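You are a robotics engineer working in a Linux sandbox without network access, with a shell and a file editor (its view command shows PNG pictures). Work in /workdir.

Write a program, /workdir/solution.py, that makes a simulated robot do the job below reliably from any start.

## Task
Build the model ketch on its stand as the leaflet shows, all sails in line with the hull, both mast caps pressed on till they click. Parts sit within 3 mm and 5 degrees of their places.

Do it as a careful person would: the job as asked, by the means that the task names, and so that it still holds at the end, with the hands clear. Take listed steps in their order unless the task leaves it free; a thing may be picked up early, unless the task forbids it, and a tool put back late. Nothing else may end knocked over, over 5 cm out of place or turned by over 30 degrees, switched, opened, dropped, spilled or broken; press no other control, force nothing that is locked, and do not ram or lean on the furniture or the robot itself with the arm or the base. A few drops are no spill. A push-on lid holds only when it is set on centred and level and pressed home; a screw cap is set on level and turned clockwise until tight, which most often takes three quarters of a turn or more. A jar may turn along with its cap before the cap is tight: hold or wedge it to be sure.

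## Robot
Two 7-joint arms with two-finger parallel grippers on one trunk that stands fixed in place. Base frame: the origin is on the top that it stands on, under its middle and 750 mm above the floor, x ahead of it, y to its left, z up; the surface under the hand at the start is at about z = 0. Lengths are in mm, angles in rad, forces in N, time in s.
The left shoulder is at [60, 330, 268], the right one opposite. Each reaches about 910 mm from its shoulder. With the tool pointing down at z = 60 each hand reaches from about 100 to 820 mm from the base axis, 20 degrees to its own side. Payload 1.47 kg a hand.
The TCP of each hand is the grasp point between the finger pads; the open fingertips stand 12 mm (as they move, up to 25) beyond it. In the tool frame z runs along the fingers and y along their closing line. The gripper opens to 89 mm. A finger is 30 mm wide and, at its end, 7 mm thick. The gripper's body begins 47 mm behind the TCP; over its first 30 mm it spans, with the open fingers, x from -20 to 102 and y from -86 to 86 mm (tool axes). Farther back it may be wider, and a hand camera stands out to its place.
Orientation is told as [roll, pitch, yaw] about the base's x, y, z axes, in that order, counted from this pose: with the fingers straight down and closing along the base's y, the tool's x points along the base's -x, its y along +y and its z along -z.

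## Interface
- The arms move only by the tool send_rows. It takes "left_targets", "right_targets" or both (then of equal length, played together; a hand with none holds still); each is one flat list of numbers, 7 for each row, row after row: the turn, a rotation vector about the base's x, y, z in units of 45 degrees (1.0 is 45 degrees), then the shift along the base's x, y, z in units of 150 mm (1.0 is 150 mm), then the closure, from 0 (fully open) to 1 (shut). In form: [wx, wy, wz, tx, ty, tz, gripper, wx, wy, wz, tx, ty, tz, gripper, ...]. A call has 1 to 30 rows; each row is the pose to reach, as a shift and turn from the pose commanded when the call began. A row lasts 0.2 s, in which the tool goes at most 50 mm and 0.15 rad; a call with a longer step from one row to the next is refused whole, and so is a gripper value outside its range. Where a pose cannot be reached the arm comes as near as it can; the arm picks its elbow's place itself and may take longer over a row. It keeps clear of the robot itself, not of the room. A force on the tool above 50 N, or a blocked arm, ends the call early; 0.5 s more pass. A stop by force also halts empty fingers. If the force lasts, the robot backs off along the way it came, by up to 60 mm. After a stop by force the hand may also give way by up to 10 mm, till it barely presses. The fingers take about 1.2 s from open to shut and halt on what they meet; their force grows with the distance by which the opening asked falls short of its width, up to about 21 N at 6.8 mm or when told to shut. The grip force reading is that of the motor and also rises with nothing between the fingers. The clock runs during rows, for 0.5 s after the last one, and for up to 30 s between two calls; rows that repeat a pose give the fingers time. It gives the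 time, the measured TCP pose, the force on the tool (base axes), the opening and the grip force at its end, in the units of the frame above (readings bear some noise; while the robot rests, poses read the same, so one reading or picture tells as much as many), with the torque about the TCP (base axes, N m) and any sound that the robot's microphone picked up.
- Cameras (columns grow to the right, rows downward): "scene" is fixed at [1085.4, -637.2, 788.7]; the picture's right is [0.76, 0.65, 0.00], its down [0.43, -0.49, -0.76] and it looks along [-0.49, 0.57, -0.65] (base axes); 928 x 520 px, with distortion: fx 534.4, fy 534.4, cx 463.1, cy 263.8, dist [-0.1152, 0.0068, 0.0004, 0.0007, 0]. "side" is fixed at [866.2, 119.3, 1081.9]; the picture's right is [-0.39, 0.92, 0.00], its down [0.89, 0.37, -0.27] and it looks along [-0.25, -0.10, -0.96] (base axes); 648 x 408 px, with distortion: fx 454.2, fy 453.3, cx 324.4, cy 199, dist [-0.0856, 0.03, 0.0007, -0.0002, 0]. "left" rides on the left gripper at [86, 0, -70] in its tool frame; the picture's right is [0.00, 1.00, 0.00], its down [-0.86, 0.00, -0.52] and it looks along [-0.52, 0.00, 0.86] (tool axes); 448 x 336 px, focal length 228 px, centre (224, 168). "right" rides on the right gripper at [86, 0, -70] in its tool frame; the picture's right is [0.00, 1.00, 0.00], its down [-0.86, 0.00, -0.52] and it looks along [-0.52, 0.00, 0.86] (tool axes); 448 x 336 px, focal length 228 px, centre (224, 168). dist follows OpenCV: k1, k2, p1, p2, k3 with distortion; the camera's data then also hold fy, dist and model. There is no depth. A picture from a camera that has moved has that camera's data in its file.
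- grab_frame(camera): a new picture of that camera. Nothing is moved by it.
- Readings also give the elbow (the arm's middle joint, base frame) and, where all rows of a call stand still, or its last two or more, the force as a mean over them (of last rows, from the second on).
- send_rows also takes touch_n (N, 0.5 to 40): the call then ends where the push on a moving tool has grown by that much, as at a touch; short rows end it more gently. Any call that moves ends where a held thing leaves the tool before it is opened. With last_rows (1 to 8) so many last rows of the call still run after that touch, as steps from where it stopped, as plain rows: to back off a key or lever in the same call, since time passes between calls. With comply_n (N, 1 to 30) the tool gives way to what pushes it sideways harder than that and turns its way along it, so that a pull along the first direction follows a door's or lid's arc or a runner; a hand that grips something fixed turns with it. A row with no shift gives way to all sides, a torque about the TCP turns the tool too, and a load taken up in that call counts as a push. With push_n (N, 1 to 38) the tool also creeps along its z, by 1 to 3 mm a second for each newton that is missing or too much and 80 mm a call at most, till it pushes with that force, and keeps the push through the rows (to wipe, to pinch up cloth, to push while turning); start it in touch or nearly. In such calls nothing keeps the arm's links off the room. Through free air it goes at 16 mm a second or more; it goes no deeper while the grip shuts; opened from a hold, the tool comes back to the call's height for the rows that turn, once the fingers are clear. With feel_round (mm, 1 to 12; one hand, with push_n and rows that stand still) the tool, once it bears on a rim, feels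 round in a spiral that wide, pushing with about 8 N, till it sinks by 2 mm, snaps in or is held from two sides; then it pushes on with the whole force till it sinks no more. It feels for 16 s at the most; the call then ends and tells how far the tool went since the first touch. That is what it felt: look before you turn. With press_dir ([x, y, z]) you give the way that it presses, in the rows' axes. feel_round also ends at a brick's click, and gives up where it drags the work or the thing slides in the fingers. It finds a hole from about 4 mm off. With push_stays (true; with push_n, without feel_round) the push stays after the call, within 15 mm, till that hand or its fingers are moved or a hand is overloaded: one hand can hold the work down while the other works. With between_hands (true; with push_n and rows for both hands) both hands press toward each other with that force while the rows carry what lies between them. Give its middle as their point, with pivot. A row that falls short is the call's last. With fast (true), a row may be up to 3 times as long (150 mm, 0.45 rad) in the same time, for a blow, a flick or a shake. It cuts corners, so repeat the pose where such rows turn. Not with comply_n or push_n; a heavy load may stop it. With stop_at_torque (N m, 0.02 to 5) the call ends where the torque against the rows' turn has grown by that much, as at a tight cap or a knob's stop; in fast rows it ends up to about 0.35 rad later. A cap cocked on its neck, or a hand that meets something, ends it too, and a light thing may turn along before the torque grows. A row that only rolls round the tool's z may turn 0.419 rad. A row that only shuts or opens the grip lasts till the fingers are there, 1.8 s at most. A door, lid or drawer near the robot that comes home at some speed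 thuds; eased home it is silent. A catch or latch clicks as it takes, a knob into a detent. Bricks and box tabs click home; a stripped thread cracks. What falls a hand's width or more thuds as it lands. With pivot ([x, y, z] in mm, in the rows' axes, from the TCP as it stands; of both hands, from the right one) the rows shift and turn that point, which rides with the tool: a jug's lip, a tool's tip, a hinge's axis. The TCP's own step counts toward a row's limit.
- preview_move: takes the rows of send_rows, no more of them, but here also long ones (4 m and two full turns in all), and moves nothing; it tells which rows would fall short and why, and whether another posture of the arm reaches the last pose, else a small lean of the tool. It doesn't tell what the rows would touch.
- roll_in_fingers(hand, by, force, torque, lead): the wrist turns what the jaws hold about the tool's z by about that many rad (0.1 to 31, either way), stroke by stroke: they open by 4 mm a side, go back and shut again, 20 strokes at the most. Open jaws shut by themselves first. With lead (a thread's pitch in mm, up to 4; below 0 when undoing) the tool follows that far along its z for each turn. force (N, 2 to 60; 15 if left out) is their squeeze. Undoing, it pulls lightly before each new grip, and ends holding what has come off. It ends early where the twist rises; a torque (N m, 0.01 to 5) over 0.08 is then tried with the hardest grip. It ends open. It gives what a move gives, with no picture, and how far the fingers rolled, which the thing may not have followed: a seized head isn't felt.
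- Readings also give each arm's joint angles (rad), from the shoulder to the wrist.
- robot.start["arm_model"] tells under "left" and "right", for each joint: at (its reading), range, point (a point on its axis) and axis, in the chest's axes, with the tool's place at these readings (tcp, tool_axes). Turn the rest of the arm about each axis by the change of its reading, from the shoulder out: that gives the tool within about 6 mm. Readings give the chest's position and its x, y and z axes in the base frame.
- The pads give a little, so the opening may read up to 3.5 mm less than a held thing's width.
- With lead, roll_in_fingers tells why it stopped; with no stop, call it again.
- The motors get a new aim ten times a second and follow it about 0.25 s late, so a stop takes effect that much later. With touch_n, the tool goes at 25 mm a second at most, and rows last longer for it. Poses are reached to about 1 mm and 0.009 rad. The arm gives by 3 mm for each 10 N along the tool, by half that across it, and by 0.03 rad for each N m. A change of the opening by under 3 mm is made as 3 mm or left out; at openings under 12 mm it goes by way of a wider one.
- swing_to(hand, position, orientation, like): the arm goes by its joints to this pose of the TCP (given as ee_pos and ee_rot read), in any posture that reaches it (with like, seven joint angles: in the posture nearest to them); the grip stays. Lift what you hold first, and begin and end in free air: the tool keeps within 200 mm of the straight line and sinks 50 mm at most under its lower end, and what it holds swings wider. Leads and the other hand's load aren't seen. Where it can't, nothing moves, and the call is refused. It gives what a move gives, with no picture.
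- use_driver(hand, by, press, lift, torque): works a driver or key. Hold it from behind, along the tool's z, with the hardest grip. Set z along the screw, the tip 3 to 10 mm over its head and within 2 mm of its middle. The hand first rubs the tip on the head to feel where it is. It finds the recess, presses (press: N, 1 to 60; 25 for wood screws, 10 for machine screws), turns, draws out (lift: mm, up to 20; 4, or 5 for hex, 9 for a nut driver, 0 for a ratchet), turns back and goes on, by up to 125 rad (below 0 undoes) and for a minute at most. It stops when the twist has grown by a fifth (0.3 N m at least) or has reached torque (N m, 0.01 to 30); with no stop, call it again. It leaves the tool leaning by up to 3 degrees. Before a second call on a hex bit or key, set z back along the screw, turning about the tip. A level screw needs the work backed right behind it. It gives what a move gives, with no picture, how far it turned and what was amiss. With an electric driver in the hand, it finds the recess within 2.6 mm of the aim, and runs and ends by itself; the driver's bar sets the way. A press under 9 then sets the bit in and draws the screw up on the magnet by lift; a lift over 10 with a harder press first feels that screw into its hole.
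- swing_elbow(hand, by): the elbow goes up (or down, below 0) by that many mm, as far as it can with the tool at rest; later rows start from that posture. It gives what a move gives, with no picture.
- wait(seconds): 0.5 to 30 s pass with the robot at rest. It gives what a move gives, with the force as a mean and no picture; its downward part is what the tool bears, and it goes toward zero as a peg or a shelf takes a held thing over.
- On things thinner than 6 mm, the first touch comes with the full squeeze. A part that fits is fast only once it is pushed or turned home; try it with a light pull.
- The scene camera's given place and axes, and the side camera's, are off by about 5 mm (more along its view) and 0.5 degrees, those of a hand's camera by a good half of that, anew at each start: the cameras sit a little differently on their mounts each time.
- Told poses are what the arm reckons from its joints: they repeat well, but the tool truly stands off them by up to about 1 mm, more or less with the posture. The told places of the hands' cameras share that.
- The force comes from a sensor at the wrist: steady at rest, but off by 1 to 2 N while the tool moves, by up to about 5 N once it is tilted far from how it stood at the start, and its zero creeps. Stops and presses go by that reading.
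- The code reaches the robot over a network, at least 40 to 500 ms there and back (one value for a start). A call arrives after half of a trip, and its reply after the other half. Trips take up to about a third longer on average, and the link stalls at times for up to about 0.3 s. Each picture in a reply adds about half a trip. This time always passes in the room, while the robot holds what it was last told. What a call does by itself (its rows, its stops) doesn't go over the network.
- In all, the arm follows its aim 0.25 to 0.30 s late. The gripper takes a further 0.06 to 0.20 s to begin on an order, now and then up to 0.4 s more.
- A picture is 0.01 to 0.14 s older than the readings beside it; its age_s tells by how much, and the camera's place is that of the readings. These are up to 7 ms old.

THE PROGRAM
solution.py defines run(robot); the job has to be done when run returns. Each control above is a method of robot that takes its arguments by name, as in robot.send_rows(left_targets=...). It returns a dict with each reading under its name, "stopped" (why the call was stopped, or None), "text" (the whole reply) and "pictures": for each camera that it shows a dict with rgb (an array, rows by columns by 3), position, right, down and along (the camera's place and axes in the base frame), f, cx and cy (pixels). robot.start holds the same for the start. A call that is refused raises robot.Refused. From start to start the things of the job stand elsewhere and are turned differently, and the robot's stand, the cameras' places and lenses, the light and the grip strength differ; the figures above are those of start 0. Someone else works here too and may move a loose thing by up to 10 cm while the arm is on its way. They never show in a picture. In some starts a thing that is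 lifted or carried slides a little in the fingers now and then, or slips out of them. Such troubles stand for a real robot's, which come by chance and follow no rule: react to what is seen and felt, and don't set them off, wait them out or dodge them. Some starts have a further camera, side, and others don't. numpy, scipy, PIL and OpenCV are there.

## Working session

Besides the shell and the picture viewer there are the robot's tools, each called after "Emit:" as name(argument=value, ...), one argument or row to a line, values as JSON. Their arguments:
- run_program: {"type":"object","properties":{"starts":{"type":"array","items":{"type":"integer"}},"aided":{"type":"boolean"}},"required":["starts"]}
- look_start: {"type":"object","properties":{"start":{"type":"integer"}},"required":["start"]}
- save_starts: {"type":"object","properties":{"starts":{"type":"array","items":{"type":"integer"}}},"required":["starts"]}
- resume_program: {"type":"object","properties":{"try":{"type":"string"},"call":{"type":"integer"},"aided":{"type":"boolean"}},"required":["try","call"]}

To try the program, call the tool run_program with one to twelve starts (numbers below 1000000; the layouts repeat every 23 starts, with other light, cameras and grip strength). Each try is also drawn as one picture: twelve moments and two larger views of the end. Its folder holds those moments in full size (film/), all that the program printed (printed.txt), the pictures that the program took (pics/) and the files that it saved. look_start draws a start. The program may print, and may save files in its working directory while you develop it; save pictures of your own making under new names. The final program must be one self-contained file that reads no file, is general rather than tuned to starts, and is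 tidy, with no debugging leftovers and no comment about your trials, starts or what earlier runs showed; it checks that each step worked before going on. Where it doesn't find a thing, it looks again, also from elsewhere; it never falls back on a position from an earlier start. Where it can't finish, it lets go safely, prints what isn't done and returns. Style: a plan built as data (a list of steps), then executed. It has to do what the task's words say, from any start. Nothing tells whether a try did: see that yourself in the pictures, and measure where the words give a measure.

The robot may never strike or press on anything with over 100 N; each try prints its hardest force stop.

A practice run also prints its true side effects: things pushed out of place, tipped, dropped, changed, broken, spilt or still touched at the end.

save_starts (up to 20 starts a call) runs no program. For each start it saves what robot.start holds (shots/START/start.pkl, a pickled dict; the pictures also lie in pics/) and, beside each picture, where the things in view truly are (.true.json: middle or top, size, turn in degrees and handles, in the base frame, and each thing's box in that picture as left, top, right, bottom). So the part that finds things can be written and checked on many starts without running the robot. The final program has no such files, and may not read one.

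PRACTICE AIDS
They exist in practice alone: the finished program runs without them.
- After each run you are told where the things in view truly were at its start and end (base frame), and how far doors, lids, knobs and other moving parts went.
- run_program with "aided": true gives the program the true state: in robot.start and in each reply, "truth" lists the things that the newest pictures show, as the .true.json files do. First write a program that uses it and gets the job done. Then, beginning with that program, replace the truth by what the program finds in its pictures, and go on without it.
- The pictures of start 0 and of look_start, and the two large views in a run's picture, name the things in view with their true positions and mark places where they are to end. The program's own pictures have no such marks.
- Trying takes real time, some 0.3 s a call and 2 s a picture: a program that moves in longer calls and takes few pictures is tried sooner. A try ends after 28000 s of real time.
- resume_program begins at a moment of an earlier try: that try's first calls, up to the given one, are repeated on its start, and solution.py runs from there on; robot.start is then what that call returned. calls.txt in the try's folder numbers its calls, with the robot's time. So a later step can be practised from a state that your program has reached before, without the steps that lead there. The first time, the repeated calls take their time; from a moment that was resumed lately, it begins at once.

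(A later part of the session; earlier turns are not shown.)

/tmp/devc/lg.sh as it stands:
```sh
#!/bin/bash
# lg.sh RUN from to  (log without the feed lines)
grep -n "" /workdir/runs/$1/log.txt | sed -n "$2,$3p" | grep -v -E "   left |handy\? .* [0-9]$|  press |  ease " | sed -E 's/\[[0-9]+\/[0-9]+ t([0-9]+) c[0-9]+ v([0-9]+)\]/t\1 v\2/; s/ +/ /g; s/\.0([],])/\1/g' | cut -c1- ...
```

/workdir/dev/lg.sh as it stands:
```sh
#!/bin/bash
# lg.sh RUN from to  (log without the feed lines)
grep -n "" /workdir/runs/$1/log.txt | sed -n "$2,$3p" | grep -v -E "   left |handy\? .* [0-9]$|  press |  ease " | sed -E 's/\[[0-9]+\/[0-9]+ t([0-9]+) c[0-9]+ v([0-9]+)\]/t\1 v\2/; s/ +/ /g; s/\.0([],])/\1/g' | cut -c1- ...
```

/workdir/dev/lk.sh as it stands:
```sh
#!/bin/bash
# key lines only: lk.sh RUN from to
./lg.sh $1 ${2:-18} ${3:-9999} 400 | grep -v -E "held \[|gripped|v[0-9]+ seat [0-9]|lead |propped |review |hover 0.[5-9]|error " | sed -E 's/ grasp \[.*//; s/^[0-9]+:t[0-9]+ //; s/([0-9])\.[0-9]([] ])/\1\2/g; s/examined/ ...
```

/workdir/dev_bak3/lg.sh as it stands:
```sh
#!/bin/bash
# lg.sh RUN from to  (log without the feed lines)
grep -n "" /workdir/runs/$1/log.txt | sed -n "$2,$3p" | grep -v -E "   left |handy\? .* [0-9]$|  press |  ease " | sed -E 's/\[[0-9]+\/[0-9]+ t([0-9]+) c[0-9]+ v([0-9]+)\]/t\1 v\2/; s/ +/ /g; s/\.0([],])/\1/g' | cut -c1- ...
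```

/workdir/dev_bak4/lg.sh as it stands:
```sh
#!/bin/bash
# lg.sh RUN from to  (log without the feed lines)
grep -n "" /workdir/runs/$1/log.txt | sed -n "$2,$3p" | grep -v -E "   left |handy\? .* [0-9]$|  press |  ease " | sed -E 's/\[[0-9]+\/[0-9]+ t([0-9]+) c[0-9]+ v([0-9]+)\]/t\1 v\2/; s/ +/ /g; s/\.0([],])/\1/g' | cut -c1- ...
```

```bash
cd /workdir/dev; cat p9_do.py
```

```text
# ---------------------------------------------------------------- the job

PROBES = np.array([(r * np.cos(a), r * np.sin(a)) for r, n in ((1.5, 4), (2.8, 8)) for a in np.arange(n) * 2 * np.pi / n])


class Job(Workplace):

    # ---- choosing how to move a part

    def foreseen(self, part):
        """What will stand round a part when its turn has come."""
        earlier = [p for p in itertools.takewhile(lambda p: p is not part, self.parts.values()) if not p.built]
        return self.bodies(part, *earlier) + [Body(self.goal(p), p.shape) for p in earlier]

    def stations(self, part, bodies, pose, travel, spares):
        return [Station(arm, self.room(arm, bodies), part, pose, travel, spares) for arm in self.arms]

    @staticmethod
    def way_out(part):
        """The shift that takes a part clear of its support."""
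        if part.support == "seat":
            return drawing(part.kind, part.pose, part.kind.entry + 3)
        return EZ * (20 + part.kind.draw * (part.support == "holder"))

    def arrivals(self, part):
        goal = self.goal(part)
        stations = self.stations(part, self.foreseen(part), goal, drawing(part.kind, goal, part.kind.entry + 3), LEAVING)
        for station in stations:
            station.costs[(skews_of(part.kind) > 0) | makeshifts_of(part.kind)] = np.inf
        return stations

    def ends(self, part):
        return self.stations(part, self.foreseen(part), part.pose, self.way_out(part), TAKING), self.arrivals(part)

    def direct(self, part):
        return plan_transfer(*self.ends(part), HARD)

    def relay(self, part):
        return plan_relay(*self.ends(part))

    def stopover(self, part, limit):
        """A free place on the board from which a part is easier to fit: the whole cost, the transfer to it and its pose."""
        now, later = self.bodies(part), self.foreseen(part)
        takes, arrivals = self.stations(part, now, part.pose, self.way_out(part), TAKING), self.arrivals(part)
        bounds = [plan_transfer(ends, ends, limit) for ends in (takes, arrivals)]
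        if None in bounds:
            return None
        found, enough = [], sum(bound.cost for bound in bounds) + 10
        for rest in sorted(rests_of(part.kind, part.tumbled), key=lambda rest: rest[2]):
            for pose in free_places(part, rest, self.board.pose, now + later, [arm.shoulder for arm in self.arms]):
                for release in [pose, toppling(part, pose)] if part.tumbled and not part.kind.large else [pose]:
                    there = plan_transfer(takes, self.stations(part, now, release, 20 * EZ, LEAVING), limit)
                    if there:
                        onward = plan_transfer(self.stations(part, later, pose, 20 * EZ, TAKING), arrivals, limit)
                        if onward or limit == HARD:
                            found.append((there.cost + (onward.cost if onward else 2 * HARD), there, release))
                            enough += 0.5 if onward else 10
                        break
                if found and min(found, key=first)[0] < enough:
                    break
            if found:
                note(f"  stopovers {[round(float(f[0])) for f in found]} enough {enough:.0f}")
                return min(found, key=first)
        return None

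    def make_handy(self, part, due):
        """Moves a part to a better place if it would be hard to take to its seat from where it lies. Only one that is due is pushed."""
        for _ in range(4):
            direct = part.support and not part.tumbled and self.direct(part)
            if not direct or direct.cost > EASY:
                self.locate(part)
                direct = self.direct(part)
            note(f"  handy? {part.name} {direct and round(float(direct.cost))}")
            stopover = None if direct and direct.cost <= EASY else self.stopover(part, direct.cost - 4 if direct else HARD)
            if not stopover or stopover[0] > 2 * HARD:
                part.handy = bool(direct or self.relay(part))
                if part.handy or not stopover and not (due and self.shove(part)):
                    return
            if stopover:
                _, transfer, pose = stopover
                self.take(part, transfer)
                self.lay(transfer.arm, pose @ transfer.last, 20 * EZ, "ground")

    # ---- handling

    def grasp(self, part, transfer, blockers):
        """Lines a hand that hovers before a part up by eye, and shuts it on the part. Gives the part's pose in the hand."""
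        arm, pinch, believed = transfer.arm, transfer.pinch, part.pose
        spread = (1, 1, 0.2, 0.4, 0.4, 0.7) if part.support else (1.5, 1.5, 1.5, 1, 1, 1)
        hover, reach = self.look(arm), 25 if part.kind.large and part.support == "ground" else 3
        track(part, [hover], blockers, spread, (reach, reach, 0))
        score = likeness(part, [hover], blockers)
        note(f"    hover {score:.2f}", part)
        if score < part.kind.sure * (0.6 if part.kind.large else 0.35) or gap(believed, part.pose)[0] > 6:
            raise Setback(f"the {part.name} is not where it was")
        tool = part.pose @ transfer.grasp
        arm.follow([tool @ shift(z=-finger_tip(pinch.width) - 20)])
        if arm.follow([tool], touch_n=5) and gap(arm.pose, tool)[0] > 2:
            raise Setback(f"the fingers met something beside the {part.name}")
        if self.room(arm).bounds(apply(tool, hand_corners(pinch.width))) < 1.5:
            arm.follow([shift(z=-3) @ tool], step=0.7, touch_n=1.5)
        fit([(hover, part), (self.look(arm), part)], {part: spread}, blockers, (3, 2, 2))
        arm.grip(0)
        note(f"    gripped {arm.opening} force {arm.force}")
        if abs(arm.opening - pinch.width) > 2.5 + 0.05 * pinch.width or arm.opening < 1:
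            arm.grip(transfer.opening)
            raise Setback(f"the grip missed the {part.name}")
        held = inv(arm.pose) @ part.pose
        point, across = apply(held, pinch.point), held[:3, :3] @ pinch.across
        return shift(y=-point[1]) @ about(point, align(across, EY * np.sign(across[1]))) @ held

    def hold(self, arm, part, pose, source):
        """Notes that a hand holds a part at a pose, and how that looks."""
        part.pose, part.carrier, part.support, part.handy, part.built = pose, arm.side, None, False, False
        arm.held, arm.source, part.misses, part.clicks = part, source, [], self.clicks()
        arm.hold = pose, self.look(arm)

    def take(self, part, transfer):
        arm, part.pose = transfer.arm, part.pose @ transfer.first
        tool = part.pose @ transfer.grasp
        note(f"  take {part.name} {arm.side} cost {transfer.cost:.1f} tilt {angle(tool[:3, 2], -EZ):.0f} grasp {transfer.grasp[:3, 3].round(1)} z {transfer.grasp[:3, 2].round(2)} x {transfer.grasp[:3, 0].round(2)} open {transfer.opening}")
        part.misses.append(tool)
        self.move(arm, tool @ shift(z=-BACK_OFF), transfer.opening)
        held, way_out = self.grasp(part, transfer, self.bodies(part)), self.way_out(part)
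        propped = part.support == "ground" and gap(levelled(part.kind, part.pose), part.pose)[1] > 8
        self.hold(arm, part, held, not propped and (part.pose, way_out, part.support))
        arm.follow([shift(*way_out) @ arm.aim], step=12)
        self.check_hold(arm)

    def hand_over(self, transfer, meeting):
        """Holds a part out at a pose, and takes it over with the other hand."""
        taker, giver = transfer.arm, self.other(transfer.arm)
        part, holder = giver.held, giver.held.kind.holder
        note(f"  hand over {part.name} to {taker.side} at {meeting[:3, 3].round()} cost {transfer.cost:.1f} grasp {transfer.grasp[:3, 3].round(1)} z {transfer.grasp[:3, 2].round(2)}")
        self.move(giver, meeting @ inv(part.pose))
        self.check_hold(giver)
        offered = replace(part, pose=giver.pose @ part.pose, carrier=None)
        self.travel(taker, offered.pose @ transfer.grasp @ shift(z=-BACK_OFF), transfer.opening)
        held = self.grasp(offered, transfer, self.bodies() + hand_bodies(giver.pose, giver.opening))
        giver.held = None
        self.hold(taker, part, held, holder is not None and (self.board.pose @ holder, EZ * (20 + part.kind.draw), "holder"))
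        giver.grip(max(14, giver.opening + 9))
        giver.back_off()
        self.check_hold(taker)

    def check_hold(self, arm, insist=True):
        """Looks whether the part has slid in the fingers, and fits it there. insist: a large one has to be made out."""
        view, blockers, part = self.look(arm), self.bodies(), arm.held
        part.pose, earlier = arm.hold
        before = anchor = part.pose

        def scores():
            return np.array([agreement([(v, part)], blockers)[0] for v in (view, earlier)])

        if part.kind.swivels:
            seek(part, [view], blockers, swivelled(before, range(-8, 9)), (0, 0, 0), HELD, 2)
        else:
            fit([(view, part)], {part: HELD}, blockers, (3, 2, 2))
        near, unmoved = part.pose, scores()
        sideways = part.kind.large  # of a small part, one view does not tell how far off it is
        poses = [about(14 * EZ if sideways else middle_of(part), turn(EY, a)) @ near for a in (-16, -8, -4, 0, 4, 8, 16)]
        seek(part, [view], blockers, poses, (8 * sideways, 0, 8), (0.3 + 2 * sideways, 0.3, 2, 0.8, 3, 0.8), 2)
        gain = scores() - unmoved
        slid = gain[0] > 0.1 and gain[0] - gain[1] > 0.22 and unmoved[0] + gain[0] > 0.3
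        if slid:
            arm.hold = part.pose, view
        else:
            part.pose = near
        score, near = scores()[0], part.pose
        if part.kind.large and score < 0.7 * part.kind.in_hand:
            poses = [turn(EX, a) @ turn(EY, b) @ before for a in range(-24, 25, 4) for b in range(-32, 33, 4)]
            wide = seek(part, [view], blockers, poses, (10, 5, 12), (3, 2, 3, 4, 4, 3), 8, 2)
            note(f"    wide {score:.2f} {wide:.2f}")
            arm.hold = (part.pose, view) if wide > max(score + 0.1, 0.3) else (near, earlier)
            part.pose = arm.hold[0]
            if insist and wide < 0.9 * part.kind.in_hand:
                raise Setback(f"the {part.name} cannot be made out in the hand")
        d = part.pose @ inv(anchor)
        note(f"    held {unmoved.round(2)} gain {gain.round(2)} {'SLID' * int(slid)} opening {arm.opening} moved {(middle_of(part) - apply(anchor, part.shape.middle)).round(1)} {np.degrees(rotvec(d)).round(1)} force {arm.force}")
        return view

    def beside(self, arm, pose):
        """A free pose to one side of a given one, or else above it, from which the camera sees past what the hand holds."""
        room = self.room(arm)
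        wide = 20 + arm.held.shape.size[1] * 0.7
        for rise, aside in itertools.product((10, 0, 30, 60), (wide, -wide)):
            other = shift(z=rise) @ pose @ shift(y=aside)
            if (min(room.hand_clearance(other, arm.opening), room.clearance(other @ arm.held.pose, arm.held.shape)) > 8
                    and Posture(arm.shoulder, other).possible() and room.arm_clearance(arm.shoulder, other[None]) > 5):
                return other
        return shift(z=30) @ pose

    @staticmethod
    def feed(arm, tool, way, entry):
        """Feeds what the hand holds to a pose along a way. It gives way to the sides, and feels round where it is stopped.

        entry: how far before that pose the part meets its seat. Tells whether it went in.
        """
        arm.settle()
        free, aside, left = arm.force, np.zeros(3), (tool - arm.aim)[:3, 3] @ way
        probes, stops = iter(PROBES @ align(EZ, way)[:3, :2].T), []
        against = touched = 0
        for _ in range(80):
            step = 2.0 if left > entry - 5 or left < 5 or touched or against > 0.8 else min(16, left - 3)
            touched = arm.follow([shift(*aside - way * (left - step)) @ tool], **({"touch_n": 3} if step > 3 else {}))
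            against = (free - arm.force) @ way
            across = arm.force - free + against * way
            sideways = np.linalg.norm(across)
            left = (tool - arm.pose)[:3, 3] @ way
            if sideways > 0.5 or against > 0.5 or left < 0:
                note(f"      left {left:.1f} against {against:.1f} across {across.round(1)} aside {aside.round(1)} {arm.reply['stopped'] and 'stop'}")
            if left < -2.5:
                return True
            if against <= arm.held.kind.firm:
                aside += unit(across) * np.clip(0.5 * sideways - 0.15, 0, 0.7)
                continue
            stops.append(left)
            inside = left < max(entry, *stops) - 2.5
            if left < 1.5 or not entry or inside and (sideways < 0.8 or len(stops) > 5):
                return True
            if len(stops) > 12 or np.linalg.norm(aside) > 5:
                return inside
            steered = sideways > 0.3 + 0.12 * against
            aside = aside + (0.4 if inside else 0.9) * unit(across) if steered else next(probes)
            left += 1 if steered else 2 + 0.3 * against
            lifted = shift(*-way * (left - (tool - arm.aim)[:3, 3] @ way)) @ arm.aim
            arm.follow([lifted, lifted, shift(*aside - way * left) @ tool])
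        return False

    @staticmethod
    def release(arm, way, support):
        arm.follow([shift(*-way * 0.3) @ arm.aim])
        arm.let_loose().support = support
        arm.grip(max(14, arm.opening + 9))
        arm.back_off()

    def lay(self, arm, pose, travel, support):
        """Sets the held part down at a pose, from which the given shift would take it out again."""
        way, entry, part = -unit(travel), round(max(0, np.linalg.norm(travel) - 20)), arm.held
        above = shift(*travel + 25 * EZ * (part.kind.large and not entry))
        self.move(arm, above @ pose @ inv(part.pose))
        self.check_hold(arm, insist=False)
        tool = pose @ inv(part.pose)
        arm.follow([above @ tool])
        arm.follow([shift(*-way * (entry + 12)) @ tool], touch_n=3)
        if not self.feed(arm, tool, way, entry):
            arm.follow([above @ tool], step=8)
            raise Setback(f"the {part.name} cannot be put back")
        part.perch = 0.0 if apply(pose, part.shape.corners)[:, 2].min() < BOARD_HEIGHT + 5 else part.perch
        self.release(arm, way, support)

    def put_back(self, arm):
        """Sets the held part down where it came from or, if that has failed, on a free place just as it hangs."""
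        part, room, places = arm.held, self.room(arm), [arm.source] if arm.source else []
        arm.source, downward = None, part.pose[2, :3]
        free = free_places(part, downward, self.board.pose, self.bodies(), [arm.shoulder])
        for pose, travel, support in itertools.chain(places, ((pose, 20 * EZ, None) for pose in free)):
            tools = stack(lambda s: shift(*travel * s) @ pose @ inv(part.pose), (0, 0.5, 1))
            if np.isfinite(Posture(arm.shoulder, tools).strain).all() and min(room.hand_clearance(tool, arm.opening) for tool in tools) > -5:
                return self.lay(arm, pose, travel, support)
        raise Setback(f"there is no place for the {part.name}")

    def put(self, arm, like, views):
        """Brings the held part to its seat, lines it up by eye and feeds it in. views: earlier ones of the seat."""
        part, kind = arm.held, arm.held.kind

        def tool(back, berth=(0, 0, 0)):
            return self.goal(part) @ shift(*np.subtract(berth, np.multiply(kind.way, back))) @ like @ inv(part.pose)

        def hover(rise):
            return shift(z=rise) @ tool(kind.entry + 3, kind.berth)

        def look():
            views.append(self.check_hold(arm))
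            if self.fit_seat(part, views):
                del views[:-1]

        def shortfall():
            return (tool(kind.snap) - arm.pose)[:3, 3] @ way

        for _ in range(2):
            high = next((rise for rise in (24, 17) if kind.large and Posture(arm.shoulder, hover(rise)).possible()), 10)
            self.move(arm, self.beside(arm, hover(high)))
            look()
            free = arm.force
            self.move(arm, hover(high))
            look()
            arm.follow([hover(high)])
            arm.follow([hover(1)], touch_n=4)
            look()
            if np.linalg.norm(arm.force - free) > 3:
                arm.follow([hover(25)], step=8)
                raise Setback(f"the {part.name} meets something on the way")
            if self.room(arm).hand_clearance(tool(kind.snap), arm.opening + 6) < -1.5:
                raise Setback(f"the {part.name} has slid too far in the fingers")
            way = -drawing(kind, self.goal(part), 1)
            arm.follow([hover(0)])
            fed, caught = self.feed(arm, tool(kind.snap), way, kind.entry - kind.snap), max(2.5, kind.entry - kind.snap - (16 if kind.large else 5))
            if shortfall() > caught:
                look()
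            note(f"    fed {fed} short {shortfall():.1f} rel {(inv(self.goal(part)) @ arm.pose @ part.pose)[:3, 3].round(1)}")
            if shortfall() <= caught:
                return self.release(arm, way, "seat")
            arm.follow([shift(*way * (shortfall() + kind.snap - kind.entry - 3)) @ arm.aim], step=8)
            views.clear()
        raise Setback(f"the {part.name} does not go in")

    def seated(self, part, proud=0.0):
        """Whether a part is in its place, or short of it by no more than `proud`. A sail's trim is left out."""
        kind, goal = part.kind, self.goal(part)
        off = apply(inv(goal), part.pose[:3, 3])
        off += np.multiply(kind.way, np.clip(-off @ kind.way, 0, proud))
        if part.parent.pivot:
            off[:2] /= 1 + part.seat[2, 3] / 80  # a mast has some play, and shows too little to tell how it leans
        degrees = angle(part.pose[:3, 2], goal[:3, 2]) if kind.swivels else mismatch(kind, part.pose, goal)
        note(f"    error {part.name} {off.round(1)} {degrees:.1f} {np.degrees(rotvec(inv(goal) @ part.pose)).round(1)}")
        return np.linalg.norm(off) < 2.4 and degrees < kind.play

    def clear(self):
        """Gets the hands clear after a setback. What they hold goes back to where it came from."""
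        for arm in self.arms:
            if self.away(arm) and not arm.held:
                arm.back_off()
        if self.stand.pose is not None:
            with suppress(Setback):
                self.find_stand()
        for arm in self.arms:
            if arm.held:
                self.put_back(arm)

    # ---- the plan's actions

    def fit(self, part):
        """Takes a part from where it is to its seat, and makes sure that it sits there."""
        for other in self.parts.values():
            if not other.built and not other.handy and other.pose is not None and other.support != "seat":
                self.make_handy(other, other is part)
        views = []
        if part.kind.snap:
            views = self.inspect(Body(self.goal(part), part.shape, "masthead"))
            self.fit_seat(part, views)
        self.locate(part)
        if part.support != "seat" or not self.seated(part, part.kind.snap):
            transfer = self.direct(part)
            transfers, meetings = ([transfer], []) if transfer else self.relay(part) or ([], [])
            if not transfers:
                part.handy = False
                raise Setback(f"no grasp serves for the {part.name}")
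            self.take(part, transfers[0])
            for transfer, meeting in zip(transfers[1:], meetings):
                self.hand_over(transfer, meeting)
            self.put(transfer.arm, transfer.last, views)
            if self.examine(part, [self.look(transfer.arm)]) < part.kind.least or not self.seated(part, part.kind.snap):
                raise Setback(f"the {part.name} does not sit right")
        part.built, part.pivot = True, part.kind.pivot

    def check(self, part):
        """Makes sure that a part still sits in its place, and fits it again if not."""
        if not part.built or self.examine(part) < part.kind.least or not self.seated(part):
            part.built = False
            self.fit(part)

    def reach_in(self, poses, costs, opening, bodies, sweep=None, pushed=None):
        """Brings a hand to hover before the cheapest of the poses that it can come to along its fingers.

        sweep: a shift for which it needs room from there on, if it is to push one of the bodies.
        """
        found = []
        for arm in self.arms:
            room, later = self.room(arm, bodies), self.room(arm, [body for body in bodies if body is not pushed])
            totals = costs + np.maximum(*(Posture(arm.shoulder, poses @ shift(z=-back)).strain for back in (0, 30)))
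            for k in np.argsort(totals)[:np.isfinite(totals).sum()]:
                path = stack(lambda back: poses[k] @ shift(z=-back), (0, 10, 30))
                onward = stack(lambda s: shift(*sweep * s) @ poses[k], np.linspace(1, 0.2, 5)) if pushed else [poses[k] @ shift(z=3)]
                both = np.r_[path, onward]
                if (all(room.hand_clearance(pose, opening) > 3 for pose in path) and all(later.hand_clearance(pose, opening) > 3 for pose in onward)
                        and room.arm_clearance(arm.shoulder, both) > 5 and Posture(arm.shoulder, both).possible().all()):
                    found.append((totals[k] + self.away(self.other(arm)), arm, poses[k]))
                    break
        if not found:
            raise NoWay("no room for the hand")
        _, arm, pose = min(found, key=first)
        note(f"    reach in {arm.side} {_:.1f} tilt {angle(pose[:3, 2], -EZ):.0f}")
        self.move(arm, pose @ shift(z=-30), opening)
        return arm, pose

    def shove(self, part):
        """Pushes a part that cannot be taken where it lies toward more room, with the shut fingertips. Tells whether it could."""
        others = self.bodies(part)

        def serves(move):
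            pose = shift(*move) @ part.pose
            pose = lowered(part.shape, pose, ground(self.board.pose, apply(pose, part.shape.centroid)))
            takes = self.stations(part, others, pose, 20 * EZ, TAKING)
            return plan_transfer(takes, takes, HARD)

        moves = slides(part, self.board.pose, others, [arm.shoulder for arm in self.arms])
        for move in itertools.chain(filter(serves, moves), moves):
            poses, costs = pushes(part, unit(move))
            sweep = move + 10 * unit(move)
            try:
                arm, pose = self.reach_in(shift(z=2.5) @ poses, costs, 0, self.bodies(), sweep, part)
            except NoWay:
                continue
            note(f"  shove {part.name} by {move.round()}", part)
            part.misses.append(pose)
            arm.follow([pose], touch_n=3)
            if self.room(arm).bounds(apply(pose, hand_corners(0))) < 5:
                arm.follow([shift(z=-6) @ pose], step=0.7, touch_n=1.5)
                arm.follow([shift(z=0.8) @ arm.pose])
            else:
                arm.follow([shift(z=-2.5) @ pose])
            start = arm.aim
            arm.follow([shift(*sweep) @ start], touch_n=6)
            part.pose, part.support = shift(*(arm.pose - start)[:3, 3] - 5 * unit(move)) @ part.pose, None
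            arm.follow([shift(*EZ - 4 * unit(move)) @ arm.aim])
            arm.back_off()
            return True
        return False

    def press(self, cap):
        """Presses a cap home with the shut fingertips. The push is aimed between the stand's posts, so that the boat does not tip."""
        if not cap.built:
            self.fit(cap)
        if self.clicks() > cap.clicks:
            return
        dome = apply(cap.pose, DOME)
        foot = apply(self.stand.pose, (np.clip(apply(inv(self.stand.pose), dome)[0], -48, 48), 0, 30))
        way = unit(foot - dome)
        turns = np.array([turn(EZ, yaw) @ turn(EY, pitch) @ TOOL_DOWN for yaw in range(0, 360, 15) for pitch in range(-30, 31, 5)])
        poses = shift(*dome) @ turns @ shift(z=-DOME_RADIUS - finger_tip(0))
        arm, pose = self.reach_in(poses, (np.degrees(np.arccos((turns[:, :3, 2] @ way).clip(-1, 1))) / 10) ** 2, 0,
                                  self.bodies(cap, cap.parent))
        arm.follow([pose @ shift(z=-5)])
        arm.settle()
        free = arm.force
        arm.follow([pose @ shift(z=3)], step=1, touch_n=1.5)
        for _ in range(40):
            push = free - arm.force
            note(f"      press {(arm.pose - pose)[:3, 3].round(1)} push {push.round(1)} {arm.reply.get('heard')}")
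            if self.clicks() > cap.clicks or push @ way > 30 or gap(arm.pose, pose)[0] > 14:
                break
            arm.follow([shift(*way - np.clip(0.1 * (push - way * (push @ way)), -0.7, 0.7)) @ arm.aim])
        for _ in range(8):
            if np.linalg.norm(arm.force - free) > 1:
                arm.follow([shift(*-way * 2 + (pose - arm.pose)[:3, 3] * 0.25) @ arm.aim])
                note(f"      ease {(arm.pose - pose)[:3, 3].round(1)} push {(free - arm.force).round(1)}")
        arm.back_off()
        if self.clicks() == cap.clicks:
            cap.built = self.examine(cap) > cap.kind.least and self.seated(cap, cap.kind.snap)
            raise Setback(f"the {cap.name} did not click home")

    def trim(self, sail):
        """Turns a sail into line with the hull, by shutting the fingers loosely round it from above."""
        others, beyond = [part for part in self.parts.values() if part.kind.swivels and part.parent is sail.parent], 0
        for trims in range(5):
            self.examine(sail)
            self.seated(sail)
            error = heading(inv(self.goal(sail)) @ sail.pose)
            if abs(np.radians(error)) * sail.shape.size[0] < 2.6 + 0.5 * trims:
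                return
            beyond = np.clip(beyond - error * (trims > 0), -3, 3)  # the sail stops short of the fingers' middle
            line = self.goal(sail) @ turn(EZ, beyond)
            swing = max(abs(np.sin(np.radians(heading(inv(line) @ other.pose)))) for other in others)
            opening = min(FULL_OPENING, 18 + 2 * swing * (20 - sail.kind.sheet[0]))
            leans = list(itertools.product((0, 180), range(-45, 46, 15)))
            poses = np.array([line @ shift(*sail.kind.sheet) @ turn(EZ, flip) @ turn(EY, lean) @ TOOL_DOWN @ shift(z=10 - finger_tip(6))
                              for flip, lean in leans])
            arm, pose = self.reach_in(poses, (np.array(leans)[:, 1] / 20) ** 2, opening, self.bodies())
            if not arm.follow([pose], touch_n=3):
                arm.grip(6)
                note(f"    trimmed {arm.opening} {arm.force}")
                for other in others:
                    other.pose = self.goal(other)
                arm.grip(20)
            arm.back_off()
        raise Setback(f"the {sail.name} does not stay in line")

    def carry_out(self, action, *parts):
        """Does one step, with more tries after setbacks. Gives the last setback if it could not be done."""
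        trouble = None
        for _ in range(TRIES):
            try:
                if trouble:
                    self.clear()
                return getattr(self, action)(*parts)
            except (Setback, ValueError, self.robot.Refused) as setback:
                trouble = setback
                note(f"SETBACK {setback}" + ("" if isinstance(setback, Setback) else traceback.format_exc()))
        return trouble

    def withdraw(self):
        """Sets down what is still held and takes the hands away."""
        with suppress(Setback):
            self.clear()
        for arm in self.arms:
            with suppress(Setback):
                if arm.held:
                    arm.follow([shift(z=-arm.pose[2, 3]) @ arm.aim], step=5, touch_n=3)
                    self.release(arm, -EZ, None)
                self.travel(arm, self.home(arm))


def run(robot):
    job = Job(robot)
    left, trouble = list(PLAN), job.carry_out("get_ready")
    while left and not trouble:
        note(f"== {left[0].action} {left[0].part}")
        trouble = job.carry_out(left[0].action, job.parts[left[0].part])
        if not trouble:
            left.pop(0)
    job.withdraw()
    if trouble:
        print(f"Stopped: {trouble}. Not done: " + ", ".join(f"{step.action} {step.part}" for step in left))
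    else:
        print("The ketch is built.")
```

```bash
cd /workdir/dev; cat p6_plan.py
```

```text
# ---------------------------------------------------------------- planning

def ground(tray, points):
    """The height of the board or the table under points."""
    on_board = (np.abs(apply(inv(tray), points) - BOARD.middle)[..., :2] < BOARD.size[:2] / 2).all(-1)
    return tray[2, 3] - BOARD_HEIGHT * ~on_board


@cache
def hand_corners(opening):
    return np.concatenate([PALM.corners] + [apply(pose, FINGER_BULK.corners) for pose in finger_poses(opening)])


class Room:
    """What stands in the way: the skins of bodies, the board, the table and the wall beside it."""

    def __init__(self, tray, bodies):
        self.tray = tray
        rim = apply(tray, np.concatenate([np.linspace(a, b, 280) for a, b in zip(BOARD.corners[4:], BOARD.corners[[5, 6, 7, 4]])]))
        points = np.concatenate([rim] + [apply(body.pose, body.shape.skin[0]) for body in bodies])
        self.points = points[np.argsort(points[:, 2])]
        self.tall = self.points[self.points[:, 2] > 60][::6]

    def near(self, corners):
        low, high = corners.min(0) - FAR, corners.max(0) + FAR
        points = self.points[np.searchsorted(self.points[:, 2], low[2]):]
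        points = points[(points[:, 0] > low[0]) & (points[:, 0] < high[0])]
        return points[(points[:, 1] > low[1]) & (points[:, 1] < high[1]) & (points[:, 2] < high[2])]

    def bounds(self, corners):
        return min((corners[:, 2] - ground(self.tray, corners)).min(), WALL - (corners[:, 1] - self.tray[1, 3]).max())

    def clearance(self, pose, shape):
        corners = apply(pose, shape.corners)
        return min(self.bounds(corners), shape.distance(apply(inv(pose), self.near(corners))))

    def hand_clearance(self, tool, opening):
        corners = apply(tool, hand_corners(opening))
        return min(self.bounds(corners), hand_distance(apply(inv(tool), self.near(corners)), opening))

    def arm_clearance(self, shoulder, tools):
        posture = Posture(shoulder, tools)
        crook = posture.elbow + 15 * EZ  # the links meet on the outside of the joint
        links = ((np.broadcast_to(shoulder, crook.shape), crook, 60), (crook, posture.wrist, 52),
                 (posture.wrist - 38 * posture.axle, posture.wrist + 38 * posture.axle, 42), (posture.wrist, posture.hub, 42))
        return min(self.line_clearance(a, b, radius) for starts, ends, radius in links for a, b in zip(starts, ends))

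    def line_clearance(self, a, b, radius):
        """How near tall things come to a rod between two points."""
        points = self.tall[np.searchsorted(self.tall[:, 2], min(a[2], b[2]) - radius - FAR):] - a
        along = (points @ (b - a) / ((b - a) @ (b - a))).clip(0, 1)
        return np.linalg.norm(points - along[:, None] * (b - a), axis=1).min(initial=FAR + radius) - radius


def hand_distance(points, opening):
    """How near points, given in the tool's frame, come to the hand. The palm is given a wider berth."""
    folded = points[np.abs(points[:, 0]) < 18 + FAR]
    folded[:, 1] = np.abs(folded[:, 1])
    least = FINGER_BULK.distance(folded - (0, opening / 2, finger_tip(opening)))
    return least if least < 0 else min(least, PALM.distance(points) - 2)


def leg(shoulder, start, end, wind):
    """Poses on a straight line, with the last joint turning evenly so that it never passes its stop."""
    winds = Posture(shoulder, np.array([start, end])).wind
    winds[0] += 360 * np.round((wind - winds[0]) / 360)
    lean = align(start[:3, 2], end[:3, 2])
    count = int(max(gap(start, end)[0] / 18, abs(winds[1] - winds[0]) / 3.5, gap(start, end)[1] / 3.5)) + 1
    shares = np.arange(1, count + 1) / count
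    poses = np.array([turn(rotvec(lean) * s) @ start for s in shares])
    poses[:, :3, 3] = start[:3, 3] + (end[:3, 3] - start[:3, 3]) * shares[:, None]
    rolls = winds[0] + (winds[1] - winds[0]) * shares - Posture(shoulder, poses).wind
    return [pose @ turn(EZ, roll) for pose, roll in zip(poses, rolls)], winds[1]


class NoWay(Setback):
    """No free way leads to a pose."""


def route(arm, goal, room):
    """A free way for the hand and what it holds, as a list of legs."""
    def clearance(pose):
        load = room.clearance(pose @ arm.held.pose, arm.held.shape) if arm.held else FAR
        return min(load, room.hand_clearance(pose, arm.opening))

    def raised(pose, height):
        pose = shift(z=max(0, height - pose[2, 3])) @ pose
        inward = unit((arm.shoulder - pose[:3, 3]) * (1, 1, 0))
        for _ in range(15):
            if Posture(arm.shoulder, pose).span < 632:
                break
            pose = shift(*10 * inward) @ pose
        return pose

    def detours():
        """Stops on the way, with the room to keep: straight up and over at first, then also backing out and round."""
        yield [], 15
        for margin, height in itertools.product((15, 9), range(int(min(arm.pose[2, 3], goal[2, 3])) + 40, 520, 40)):
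            yield [raised(arm.pose, height), raised(goal, height)], margin
        dice = np.random.default_rng(0)
        for _ in range(200):
            height, aside = dice.uniform(200, 480), dice.normal(0, 60, (2, 3)) * (1, 1, 0)
            outs = [pose @ shift(z=-dice.choice((0, 40, 80))) for pose in (arm.pose, goal)]
            yield [outs[0], *[raised(shift(*move) @ pose, height) for move, pose in zip(aside, outs)], outs[1]], 9

    ends = [(arm.pose, clearance(arm.pose)), (goal, max(1, clearance(goal)))]
    links = min(5, room.arm_clearance(arm.shoulder, np.array([arm.pose, goal]))) - 1
    for vias, margin in detours():
        legs, last, wind = [], arm.pose, arm.wind
        for stop in [*vias, goal]:
            if max(gap(last, stop)) > 0.01 or stop is goal:
                poses, wind = leg(arm.shoulder, last, stop, wind)
                legs.append(poses)
                last = stop
        poses = np.concatenate(legs)
        if not Posture(arm.shoulder, poses[2:]).possible(8).all() or room.arm_clearance(arm.shoulder, poses[::2]) < links:
            continue
        if all(clearance(pose) >= min(margin, *(c - 1 + 0.2 * max(0, gap(pose, end)[0] - 50) for end, c in ends)) for pose in poses):
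            return legs
    raise NoWay("no free way")


def stack(function, values):
    return np.array([function(value) for value in values])


@cache
def likes_of(kind):
    """The turns that leave a part the same."""
    return stack(lambda k: turn(EZ, 360 * k / kind.symmetry), range(kind.symmetry))


def mismatch(kind, a, b):
    """The degrees by which two poses of a part differ, apart from turns that leave it the same."""
    return angle(a[:3, 2], b[:3, 2]) if kind.symmetry == ROUND else min(gap(a, b @ like)[1] for like in likes_of(kind))


BITES = list(itertools.product((16, 12, 9, 7, 5.5, 4, 3, 2.3), (0, -5, 5, -10, 10, -12.5, 12.5)))  # how deep, and how far off the pads' middle


@cache
def grasps_of(kind):
    """Every way to hold a part: the tool's pose in the part's frame, the pinch and a cost."""
    found = []
    for pinch in kind.pinches:
        frame = shift(*pinch.point) @ align(EY, pinch.across) @ TOOL_DOWN
        for flip, lean, skew in itertools.product((0, 180), np.arange(-180, 180, 7.5), pinch.skews):
            turned = frame @ turn(EZ, flip) @ turn(EY, lean) @ turn(EX, skew)
            for bite, offset in BITES:
                depth = bite + pinch.width / 2 * abs(np.sin(np.radians(skew)))
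                cost = pinch.cost + abs(skew) / 3 + (offset / 8) ** 2 + (max(0, 13 - bite) / 5) ** 2 + 3 * (abs(offset) > 10) + 3 * (bite < 3)
                found.append((turned @ shift(offset, 0, depth - finger_tip(pinch.width)), pinch, cost))
    poses, pinches, costs = zip(*found)
    return np.array(poses), pinches, np.array(costs)


@cache
def skews_of(kind):
    """For each grasp of a part, the sine of the angle by which the jaws sit askew."""
    grasps, pinches, _ = grasps_of(kind)
    return np.linalg.norm(np.cross(grasps[:, :3, 1], [pinch.across for pinch in pinches]), axis=1).round(3)


@cache
def makeshifts_of(kind):
    return np.array([isinstance(pinch, Makeshift) for pinch in grasps_of(kind)[1]])


@cache
def fits_hand(kind, g):
    """Whether only the pads touch a part in one of its grasps, nothing on the way there, and it does not blind the camera."""
    grasps, pinches, _ = grasps_of(kind)
    points = apply(inv(grasps[g]), kind.shape.skin[0])
    if np.linalg.norm(points - LENS, axis=1).min() < 38:
        return False
    return all(hand_distance(points + back * EZ, pinches[g].width + 6 + 20 * skews_of(kind)[g]) >= 1 for back in (0, 30))


def close_to(grasps, g, distance):
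    """The grasps that differ from one only in their bite, and by less than a distance."""
    alike = g - g % len(BITES) + np.arange(len(BITES))
    return alike[np.linalg.norm((grasps[alike] - grasps[g])[:, :3, 3], axis=1) < distance]


def turned_alike(poses, other):
    """Which poses are turned by less than about 22 degrees from another."""
    return (poses[:, :3, :3] * other[:3, :3]).sum((1, 2)) > 2.85


def tightness(clearance):
    return (np.maximum(0, 6 - clearance) / 3.3) ** 2


class Station:
    """One end of a transfer: what it costs an arm to hold a part at a pose, with each grasp and each like turn.

    travel: the shift that takes the part out of that place. spares: how much wider than the part the jaws may open, and the cost.
    """

    def __init__(self, arm, room, part, pose, travel, spares):
        kind, shunned = part.kind, part.misses if spares is TAKING else ()
        self.arm, self.room, self.kind, self.pose, self.travel, self.spares = arm, room, kind, pose, travel, spares
        self.grasps, pinches, _ = grasps_of(kind)
        self.widths = widths = np.array([pinch.width for pinch in pinches])
        self.turns = likes_of(kind)
        if kind.symmetry == ROUND:
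            self.turns = turn(EZ * np.arctan2(pose[2, 1], pose[2, 0])) @ self.turns
        self.costs = np.full((len(widths), len(self.turns)), np.inf)
        self.openings, self.advances = {}, np.zeros(self.costs.shape, np.float32)
        tips = np.stack([np.c_[np.full(len(widths), x), y * widths / 2, finger_tip(widths)] for x in (-15.5, 15.5) for y in (-1, 1)], 1)
        for k, like in enumerate(self.turns):
            tools = pose @ like @ self.grasps
            tilt = np.degrees(np.arccos(-tools[:, 2, 2].clip(-1, 1)))
            good = np.flatnonzero(tilt < (93 if part.tumbled else 70))
            corners = tips[good] @ tools[good, :3, :3].transpose(0, 2, 1) + tools[good, None, :3, 3]
            height = (corners[..., 2] - ground(room.tray, corners)).min(1)
            self.advances[good, k] = tightness(height)
            good = good[(height >= 0.5) & ((tools[good, 2, :3] @ PALM.corners.T).min(1) + tools[good, 2, 3] > 0)]
            drawn = tools[good]
            drawn[:, :3, 3] += travel
            strain = np.maximum(Posture(arm.shoulder, tools[good]).strain, Posture(arm.shoulder, drawn).strain)
            self.costs[good, k] = strain + (tilt[good] / 35) ** 2 + self.advances[good, k] + 5 * makeshifts_of(kind)[good] * (not part.tumbled)
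            for other in shunned:
                self.costs[:, k] += 4 * turned_alike(tools, other)

    def examine(self, g, k):
        """Adds to a cost what it lacks for want of room. Tells whether that was still to do."""
        if (g, k) in self.openings:
            return False
        tool, width = self.pose @ self.turns[k] @ self.grasps[g], self.widths[g]
        backs = [tool @ shift(z=-back) for back in (0, 15, 35, BACK_OFF)]
        draws = [shift(*self.travel * s) @ tool for s in np.linspace(0, 1, int(np.linalg.norm(self.travel) / 20) + 2)[1:]]
        draws.append(shift(z=10) @ draws[-1])
        extra, room, self.openings[g, k] = np.inf, -np.inf, None
        for spare, cost in self.spares:
            opening, least = min(FULL_OPENING, max(14, width + spare)), FAR
            for pose, jaws in [(tool, width), *[(p, opening) for p in backs], *[(p, width) for p in draws]]:
                least = min(least, self.room.hand_clearance(pose, jaws))
                if least < 0.5:
                    break
            room, cost = max(room, least), cost + tightness(least)
            if least >= 0.5 and cost < extra:
                extra, self.openings[g, k] = cost, opening
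        if extra < np.inf:
            poses = np.array(backs + draws)
            room = self.room.arm_clearance(self.arm.shoulder, poses)
            extra += ((FAR - room) / 15) ** 2 if room > 0 and Posture(self.arm.shoulder, poses).possible(3).all() else np.inf
            camera = draws[-1] @ self.arm.mount.pose
            extra += 2 * (self.room.line_clearance(camera[:3, 3], apply(camera, 70 * EZ), 12) < 0)
        self.costs[g, k] += max(0, extra - self.advances[g, k])
        self.costs[close_to(self.grasps, g, -room), k] = np.inf  # what stops one grasp also stops those close to it
        return True


WALL = 740.0
EASY, HARD = 17, 45  # the costs up to which a transfer is made at once, or at all
TAKING, LEAVING = ((18, 0), (9, 1)), ((9, 0),)


@dataclass(eq=False)
class Transfer:
    """How one arm takes a part from where it is to where it is to go."""
    arm: Arm
    pinch: Pinch
    grasp: np.ndarray  # the tool in the part's frame
    first: np.ndarray  # the like pose of the part that is taken as its own, from its present one
    last: np.ndarray  # the like pose that it is brought to, from the goal
    opening: float
    cost: float


def drawing(kind, pose, distance):
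    """The shift that takes a part at a pose out of its seat."""
    return -pose[:3, :3] @ kind.way * distance


def plan_transfer(takes, leaves, limit):
    """About the cheapest way to bring a part from one place to another, given as a station for each arm; None if all cost too much."""
    best = None
    for take, leave in zip(takes, leaves):
        grasps, pinches, costs = grasps_of(take.kind)
        totals = costs + take.costs.min(1) + leave.costs.min(1)
        while totals.min() < limit:
            g = totals.argmin()
            i, j = take.costs[g].argmin(), leave.costs[g].argmin()
            if costs[g] + take.costs[g, i] + leave.costs[g, j] <= totals[g]:
                if not fits_hand(take.kind, g):
                    totals[g] = np.inf
                    continue
                take.examine(g, i)
                if np.isfinite(take.costs[g, i]):
                    leave.examine(g, j)
                total = costs[g] + take.costs[g, i] + leave.costs[g, j]
                if total < limit:
                    best = Transfer(take.arm, pinches[g], grasps[g], take.turns[i], leave.turns[j], take.openings[g, i], total)
                    limit = 0.9 * total - 0.2
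            totals[g] = costs[g] + take.costs[g].min() + leave.costs[g].min()
    return best


def hand_bodies(tool, opening):
    return [Body(tool, PALM)] + [Body(tool @ pose, FINGER_BULK) for pose in finger_poses(opening)]


def hand_gap(one, other):
    """How near a hand comes to another one that holds the part, on its way to its own grasp or from it."""
    points = np.concatenate([apply(inv(one.grasp) @ body.pose, body.shape.skin[0]) for body in hand_bodies(other.grasp, other.pinch.width)])
    return min(hand_distance(points + back * EZ, opening)
               for back, opening in ((0, one.opening), (0, one.pinch.width), (20, one.opening), (45, one.opening)))


def choices(arm, kind, station=None, giver=None):
    """The grasps that serve at a station, or else in free air, and beside a giving hand: the cheapest first, no two alike."""
    grasps, pinches, costs = grasps_of(kind)
    extras = station.costs if station else np.zeros((len(costs), 1))
    totals = np.where(skews_of(kind) > 0, np.inf, costs + extras.min(1))
    if giver:
        totals[grasps[:, :3, 2] @ giver.grasp[:3, 2] > 0.5] = np.inf
    while totals.min() < HARD:
        g = totals.argmin()
        k = extras[g].argmin()
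        hand = Transfer(arm, pinches[g], grasps[g], np.eye(4), np.eye(4), max(14, pinches[g].width + 9), totals[g])
        if costs[g] + extras[g, k] > totals[g]:
            totals[g] = costs[g] + extras[g, k]
        elif not fits_hand(kind, g):
            totals[g] = np.inf
        elif giver and (lack := 6 - min(hand_gap(hand, giver), hand_gap(giver, hand))) > 0:
            totals[close_to(grasps, g, lack + 3)] = np.inf
        elif not (station and station.examine(g, k)):
            yield replace(hand, first=station.turns[k], last=station.turns[k], opening=station.openings[g, k]) if station else hand
            totals[turned_alike(grasps, grasps[g]) & (np.linalg.norm((grasps - grasps[g])[:, :3, 3], axis=1) < 14)] = np.inf


MEETINGS = np.array([shift(x, 0, z) @ turn(EZ, yaw) @ turn(EX, roll) @ turn(EY, pitch) for x, z, yaw, roll, pitch in
                     itertools.product((380, 460), (380, 450), (-20, 0, 20), (-20, 0, 20), range(0, 360, 15))])


def meeting_of(giver, taker, shape, room):
    """The pose of a part at which one hand best takes it from the other, and the cost; None if that cannot be done."""
    left, right = sorted((giver, taker), key=lambda hand: hand.arm.side)
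    poses = MEETINGS @ align((right.grasp - left.grasp)[:3, 2], EY) @ shift(*-(left.grasp + right.grasp)[:3, 3] / 2)
    costs = 0
    for hand in (left, right):
        tools = poses @ hand.grasp
        costs += np.maximum(*(Posture(hand.arm.shoulder, tools @ shift(z=-back)).strain for back in (0, BACK_OFF))) + 2 * (1 + tools[:, 2, 2])
    for k in np.argsort(costs)[:40]:
        tools = [poses[k] @ hand.grasp for hand in (left, right)]
        if costs[k] < 20 and min(room.clearance(poses[k], shape), *(room.hand_clearance(tool, FULL_OPENING) for tool in tools)) > 17:
            return poses[k], costs[k]
    return None


def plan_relay(takes, leaves):
    """A cheap way to pass a part from hand to hand, once or else twice, on its way between two places.

    Gives each hand's transfer and the poses at which the hands meet; None if there is no way.
    """
    kind, room = takes[0].kind, takes[0].room

    def onward(hands, poses, cost, passes):
        station = next(leave for leave in leaves if leave.arm is not hands[-1].arm)
        for taker in itertools.islice(choices(station.arm, kind, None if passes > 1 else station, hands[-1]), 8 * passes):
            meeting = meeting_of(hands[-1], taker, kind.shape, room)
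            if meeting:
                relay = [*hands, taker], [*poses, meeting[0]], cost + taker.cost + meeting[1]
                yield from onward(*relay, passes - 1) if passes > 1 else [relay]

    firsts = sorted((hand for take in takes for hand in itertools.islice(choices(take.arm, kind, take), 6)), key=lambda hand: hand.cost)
    for passes in (1, 2):
        found = [relay for hand in firsts[:12 // passes ** 2] for relay in itertools.islice(onward([hand], [], hand.cost, passes), 3)]
        if found:
            return min(found, key=operator.itemgetter(2))[:2]
    return None


def viewpoints(arm, target, distance, earlier):
    """Tool poses that aim the camera at a point, with their costs; directions taken earlier are shunned."""
    aims = list(itertools.product(range(0, 360, 30), (-15, 0, 15, 30, 45), (1, 1.3, 1.7, 2.2)))
    poses = stack(lambda aim: turn(EZ, aim[0]) @ turn(EY, aim[1]) @ TOOL_DOWN, aims)
    cameras, scales = poses @ arm.mount.pose, np.array(aims)[:, 2]
    poses[:, :3, 3] = target - cameras[:, :3, 2] * distance * scales[:, None] - cameras[:, :3, 3]
    posture = Posture(arm.shoulder, poses)
    costs = posture.strain + 4 * (scales - 1) + np.abs(posture.wind - arm.wind) / 150 + 3 * (1 + cameras[:, 2, 2])
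    costs += np.linalg.norm(poses[:, :3, 3] - arm.pose[:3, 3], axis=1) / 300
    for eye in earlier:
        costs += 6 * (1 - np.degrees(np.arccos((cameras[:, :3, 2] @ unit(target - eye)).clip(-1, 1))) / 45).clip(0)
    return poses, costs
```

```bash
cd /workdir/dev; ./lk.sh 037_start71 | grep -n -i "cap" | head -60 | cut -c1-200
```

```text
10:v31 handy? mizzen cap 14
87:v196 == fit mizzen cap
88:v200 ex mizzen cap ground 2 0.51 (0.59) at [597 269 18] hd 27 tilt 89 TRUE [597, 269, 17] 28 90
89:v200 take mizzen cap left cost 14 tilt 40
92:v209 ex mizzen cap seat 2 0.52 (0.54) at [ 500 -263 204] hd -14 tilt 2 TRUE [501, -263, 205] -179 1
93:v209 == press mizzen cap
94:v209 == fit main cap
95:v216 ex main cap ground 5 -0.57 (0.03) at [601 19. 18] hd -57 tilt 90 TRUE [501, -263, 205] -179 1
96:v221 search main cap 5 perch 0 [0.09, -0.03, -0.03, -0.04, -0.07, -0.09]
97:v231 search main cap 10 perch 0 [0.35, 0.24, -0.04, -0.1, -0.15, -0.17]
98:v233 ex main cap ground 2 0.56 (0.61) at [463 280 7] hd -120 tilt 90 TRUE [501, -263, 205] -179 1
99:v233 SETBACK no grasp serves for the main cap
100:v237 ex main cap ground 2 0.57 (0.61) at [463 280 7] hd -120 tilt 90 TRUE [501, -263, 205] -179 1
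101:v237 handy? main cap None
103:v237 shove main cap by [-34. 83. 0.] at [463 280 7] hd -120 tilt 90 TRUE [501, -263, 205] -179 1
104:v240 search main cap 3 perch 0 [0.32, -0.18, -0.19, -0.2, -0.21, -0.26]
105:v242 ex main cap ground 2 0.53 (0.57) at [463 279 8] hd -124 tilt 90 TRUE [501, -263, 205] -179 1
106:v242 handy? main cap None
108:v242 shove main cap by [-34. 83. 0.] at [463 279 8] hd -124 tilt 90 TRUE [501, -263, 205] -179 1
109:v245 search main cap 3 perch 0 [0.36, 0.16, -0.01, -0.2, -0.23, -0.23]
110:v247 ex main cap ground 2 0.54 (0.58) at [463 280. 7] hd -125 tilt 89 TRUE [501, -263, 205] -179 1
111:v247 handy? main cap None
113:v247 shove main cap by [ 0. 60. 0.] at [463 280. 7] hd -125 tilt 89 TRUE [501, -263, 205] -179 1
114:v251 search main cap 4 perch 0 [0.35, -0.07, -0.15, -0.16, -0.17, -0]
115:v253 ex main cap ground 2 0.57 (0.62) at [463 280 7] hd -120 tilt 90 TRUE [501, -263, 205] -179 1
116:v253 handy? main cap None
118:v253 shove main cap by [-34. 83. 0.] at [463 280 7] hd -120 tilt 90 TRUE [501, -263, 205] -179 1
119:v259 search main cap 4 perch 0 [0.41, 0, -0.07, -0.13, -0.17, -0.24]
120:v261 ex main cap ground 2 0.54 (0.58) at [463 280 8. ] hd -119 tilt 90 TRUE [501, -263, 205] -179 1
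121:v261 SETBACK no grasp serves for the main cap
122:v265 ex main cap ground 2 0.57 (0.61) at [463 280 8. ] hd -120 tilt 90 TRUE [501, -263, 205] -179 1
123:v265 handy? main cap None
125:v265 shove main cap by [-34. 83. 0.] at [463 280 8. ] hd -120 tilt 90 TRUE [501, -263, 205] -179 1
126:v269 search main cap 4 perch 0 [0.36, -0.14, -0.17, -0.17, -0.2, -0.23]
127:v271 ex main cap ground 2 0.55 (0.58) at [463 280. 7] hd -120 tilt 89 TRUE [501, -263, 205] -179 1
128:v271 handy? main cap None
130:v271 shove main cap by [64. 64. 0.] at [463 280. 7] hd -120 tilt 89 TRUE [501, -263, 205] -179 1
132:v274 search main cap 3 perch 0 [0.42, 0.11, 0.08, -0.02, -0.14, -0.14]
133:v276 ex main cap ground 2 0.54 (0.59) at [463 280 8] hd -119 tilt 89 TRUE [501, -263, 205] -179 1
134:v276 handy? main cap None
136:v276 shove main cap by [-34. 83. 0.] at [463 280 8] hd -119 tilt 89 TRUE [501, -263, 205] -179 1
137:v279 search main cap 3 perch 0 [0.35, -0.11, -0.19, -0.19, -0.22, -0.25]
138:v281 ex main cap ground 2 0.54 (0.58) at [463 280. 8] hd -120 tilt 90 TRUE [501, -263, 205] -179 1
139:v281 handy? main cap None
141:v281 shove main cap by [-46. 111. 0.] at [463 280. 8] hd -120 tilt 90 TRUE [501, -263, 205] -179 1
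142:v286 search main cap 3 perch 0 [0.41, -0.07, -0.13, -0.15, -0.16, -0.17]
143:v288 ex main cap ground 2 0.53 (0.57) at [463 280 7] hd -120 tilt 90 TRUE [501, -263, 205] -179 1
144:v288 SETBACK no grasp serves for the main cap
145:v292 ex main cap ground 2 0.56 (0.60) at [463 280 8] hd -120 tilt 90 TRUE [501, -263, 205] -179 1
146:v292 handy? main cap None
148:v292 shove main cap by [-46. 111. 0.] at [463 280 8] hd -120 tilt 90 TRUE [501, -263, 205] -179 1
149:v294 search main cap 2 perch 0 [0.43, -0.06, -0.12, -0.13, -0.14, -0.15]
150:v296 ex main cap ground 2 0.57 (0.61) at [463 280 7] hd -121 tilt 90 TRUE [501, -263, 205] -179 1
151:v296 handy? main cap None
153:v296 shove main cap by [64. 64. 0.] at [463 280 7] hd -121 tilt 90 TRUE [501, -263, 205] -179 1
154:v299 search main cap 3 perch 0 [0.38, -0.14, -0.21, -0.21, -0.23, -0.25]
155:v301 ex main cap ground 2 0.55 (0.59) at [463 280 8] hd -121 tilt 89 TRUE [501, -263, 205] -179 1
156:v301 handy? main cap None
158:v301 shove main cap by [-46. 111. 0.] at [463 280 8] hd -121 tilt 89 TRUE [501, -263, 205] -179 1
159:v303 search main cap 2 perch 0 [0.44, -0.06, -0.13, -0.13, -0.14, -0.16]
```

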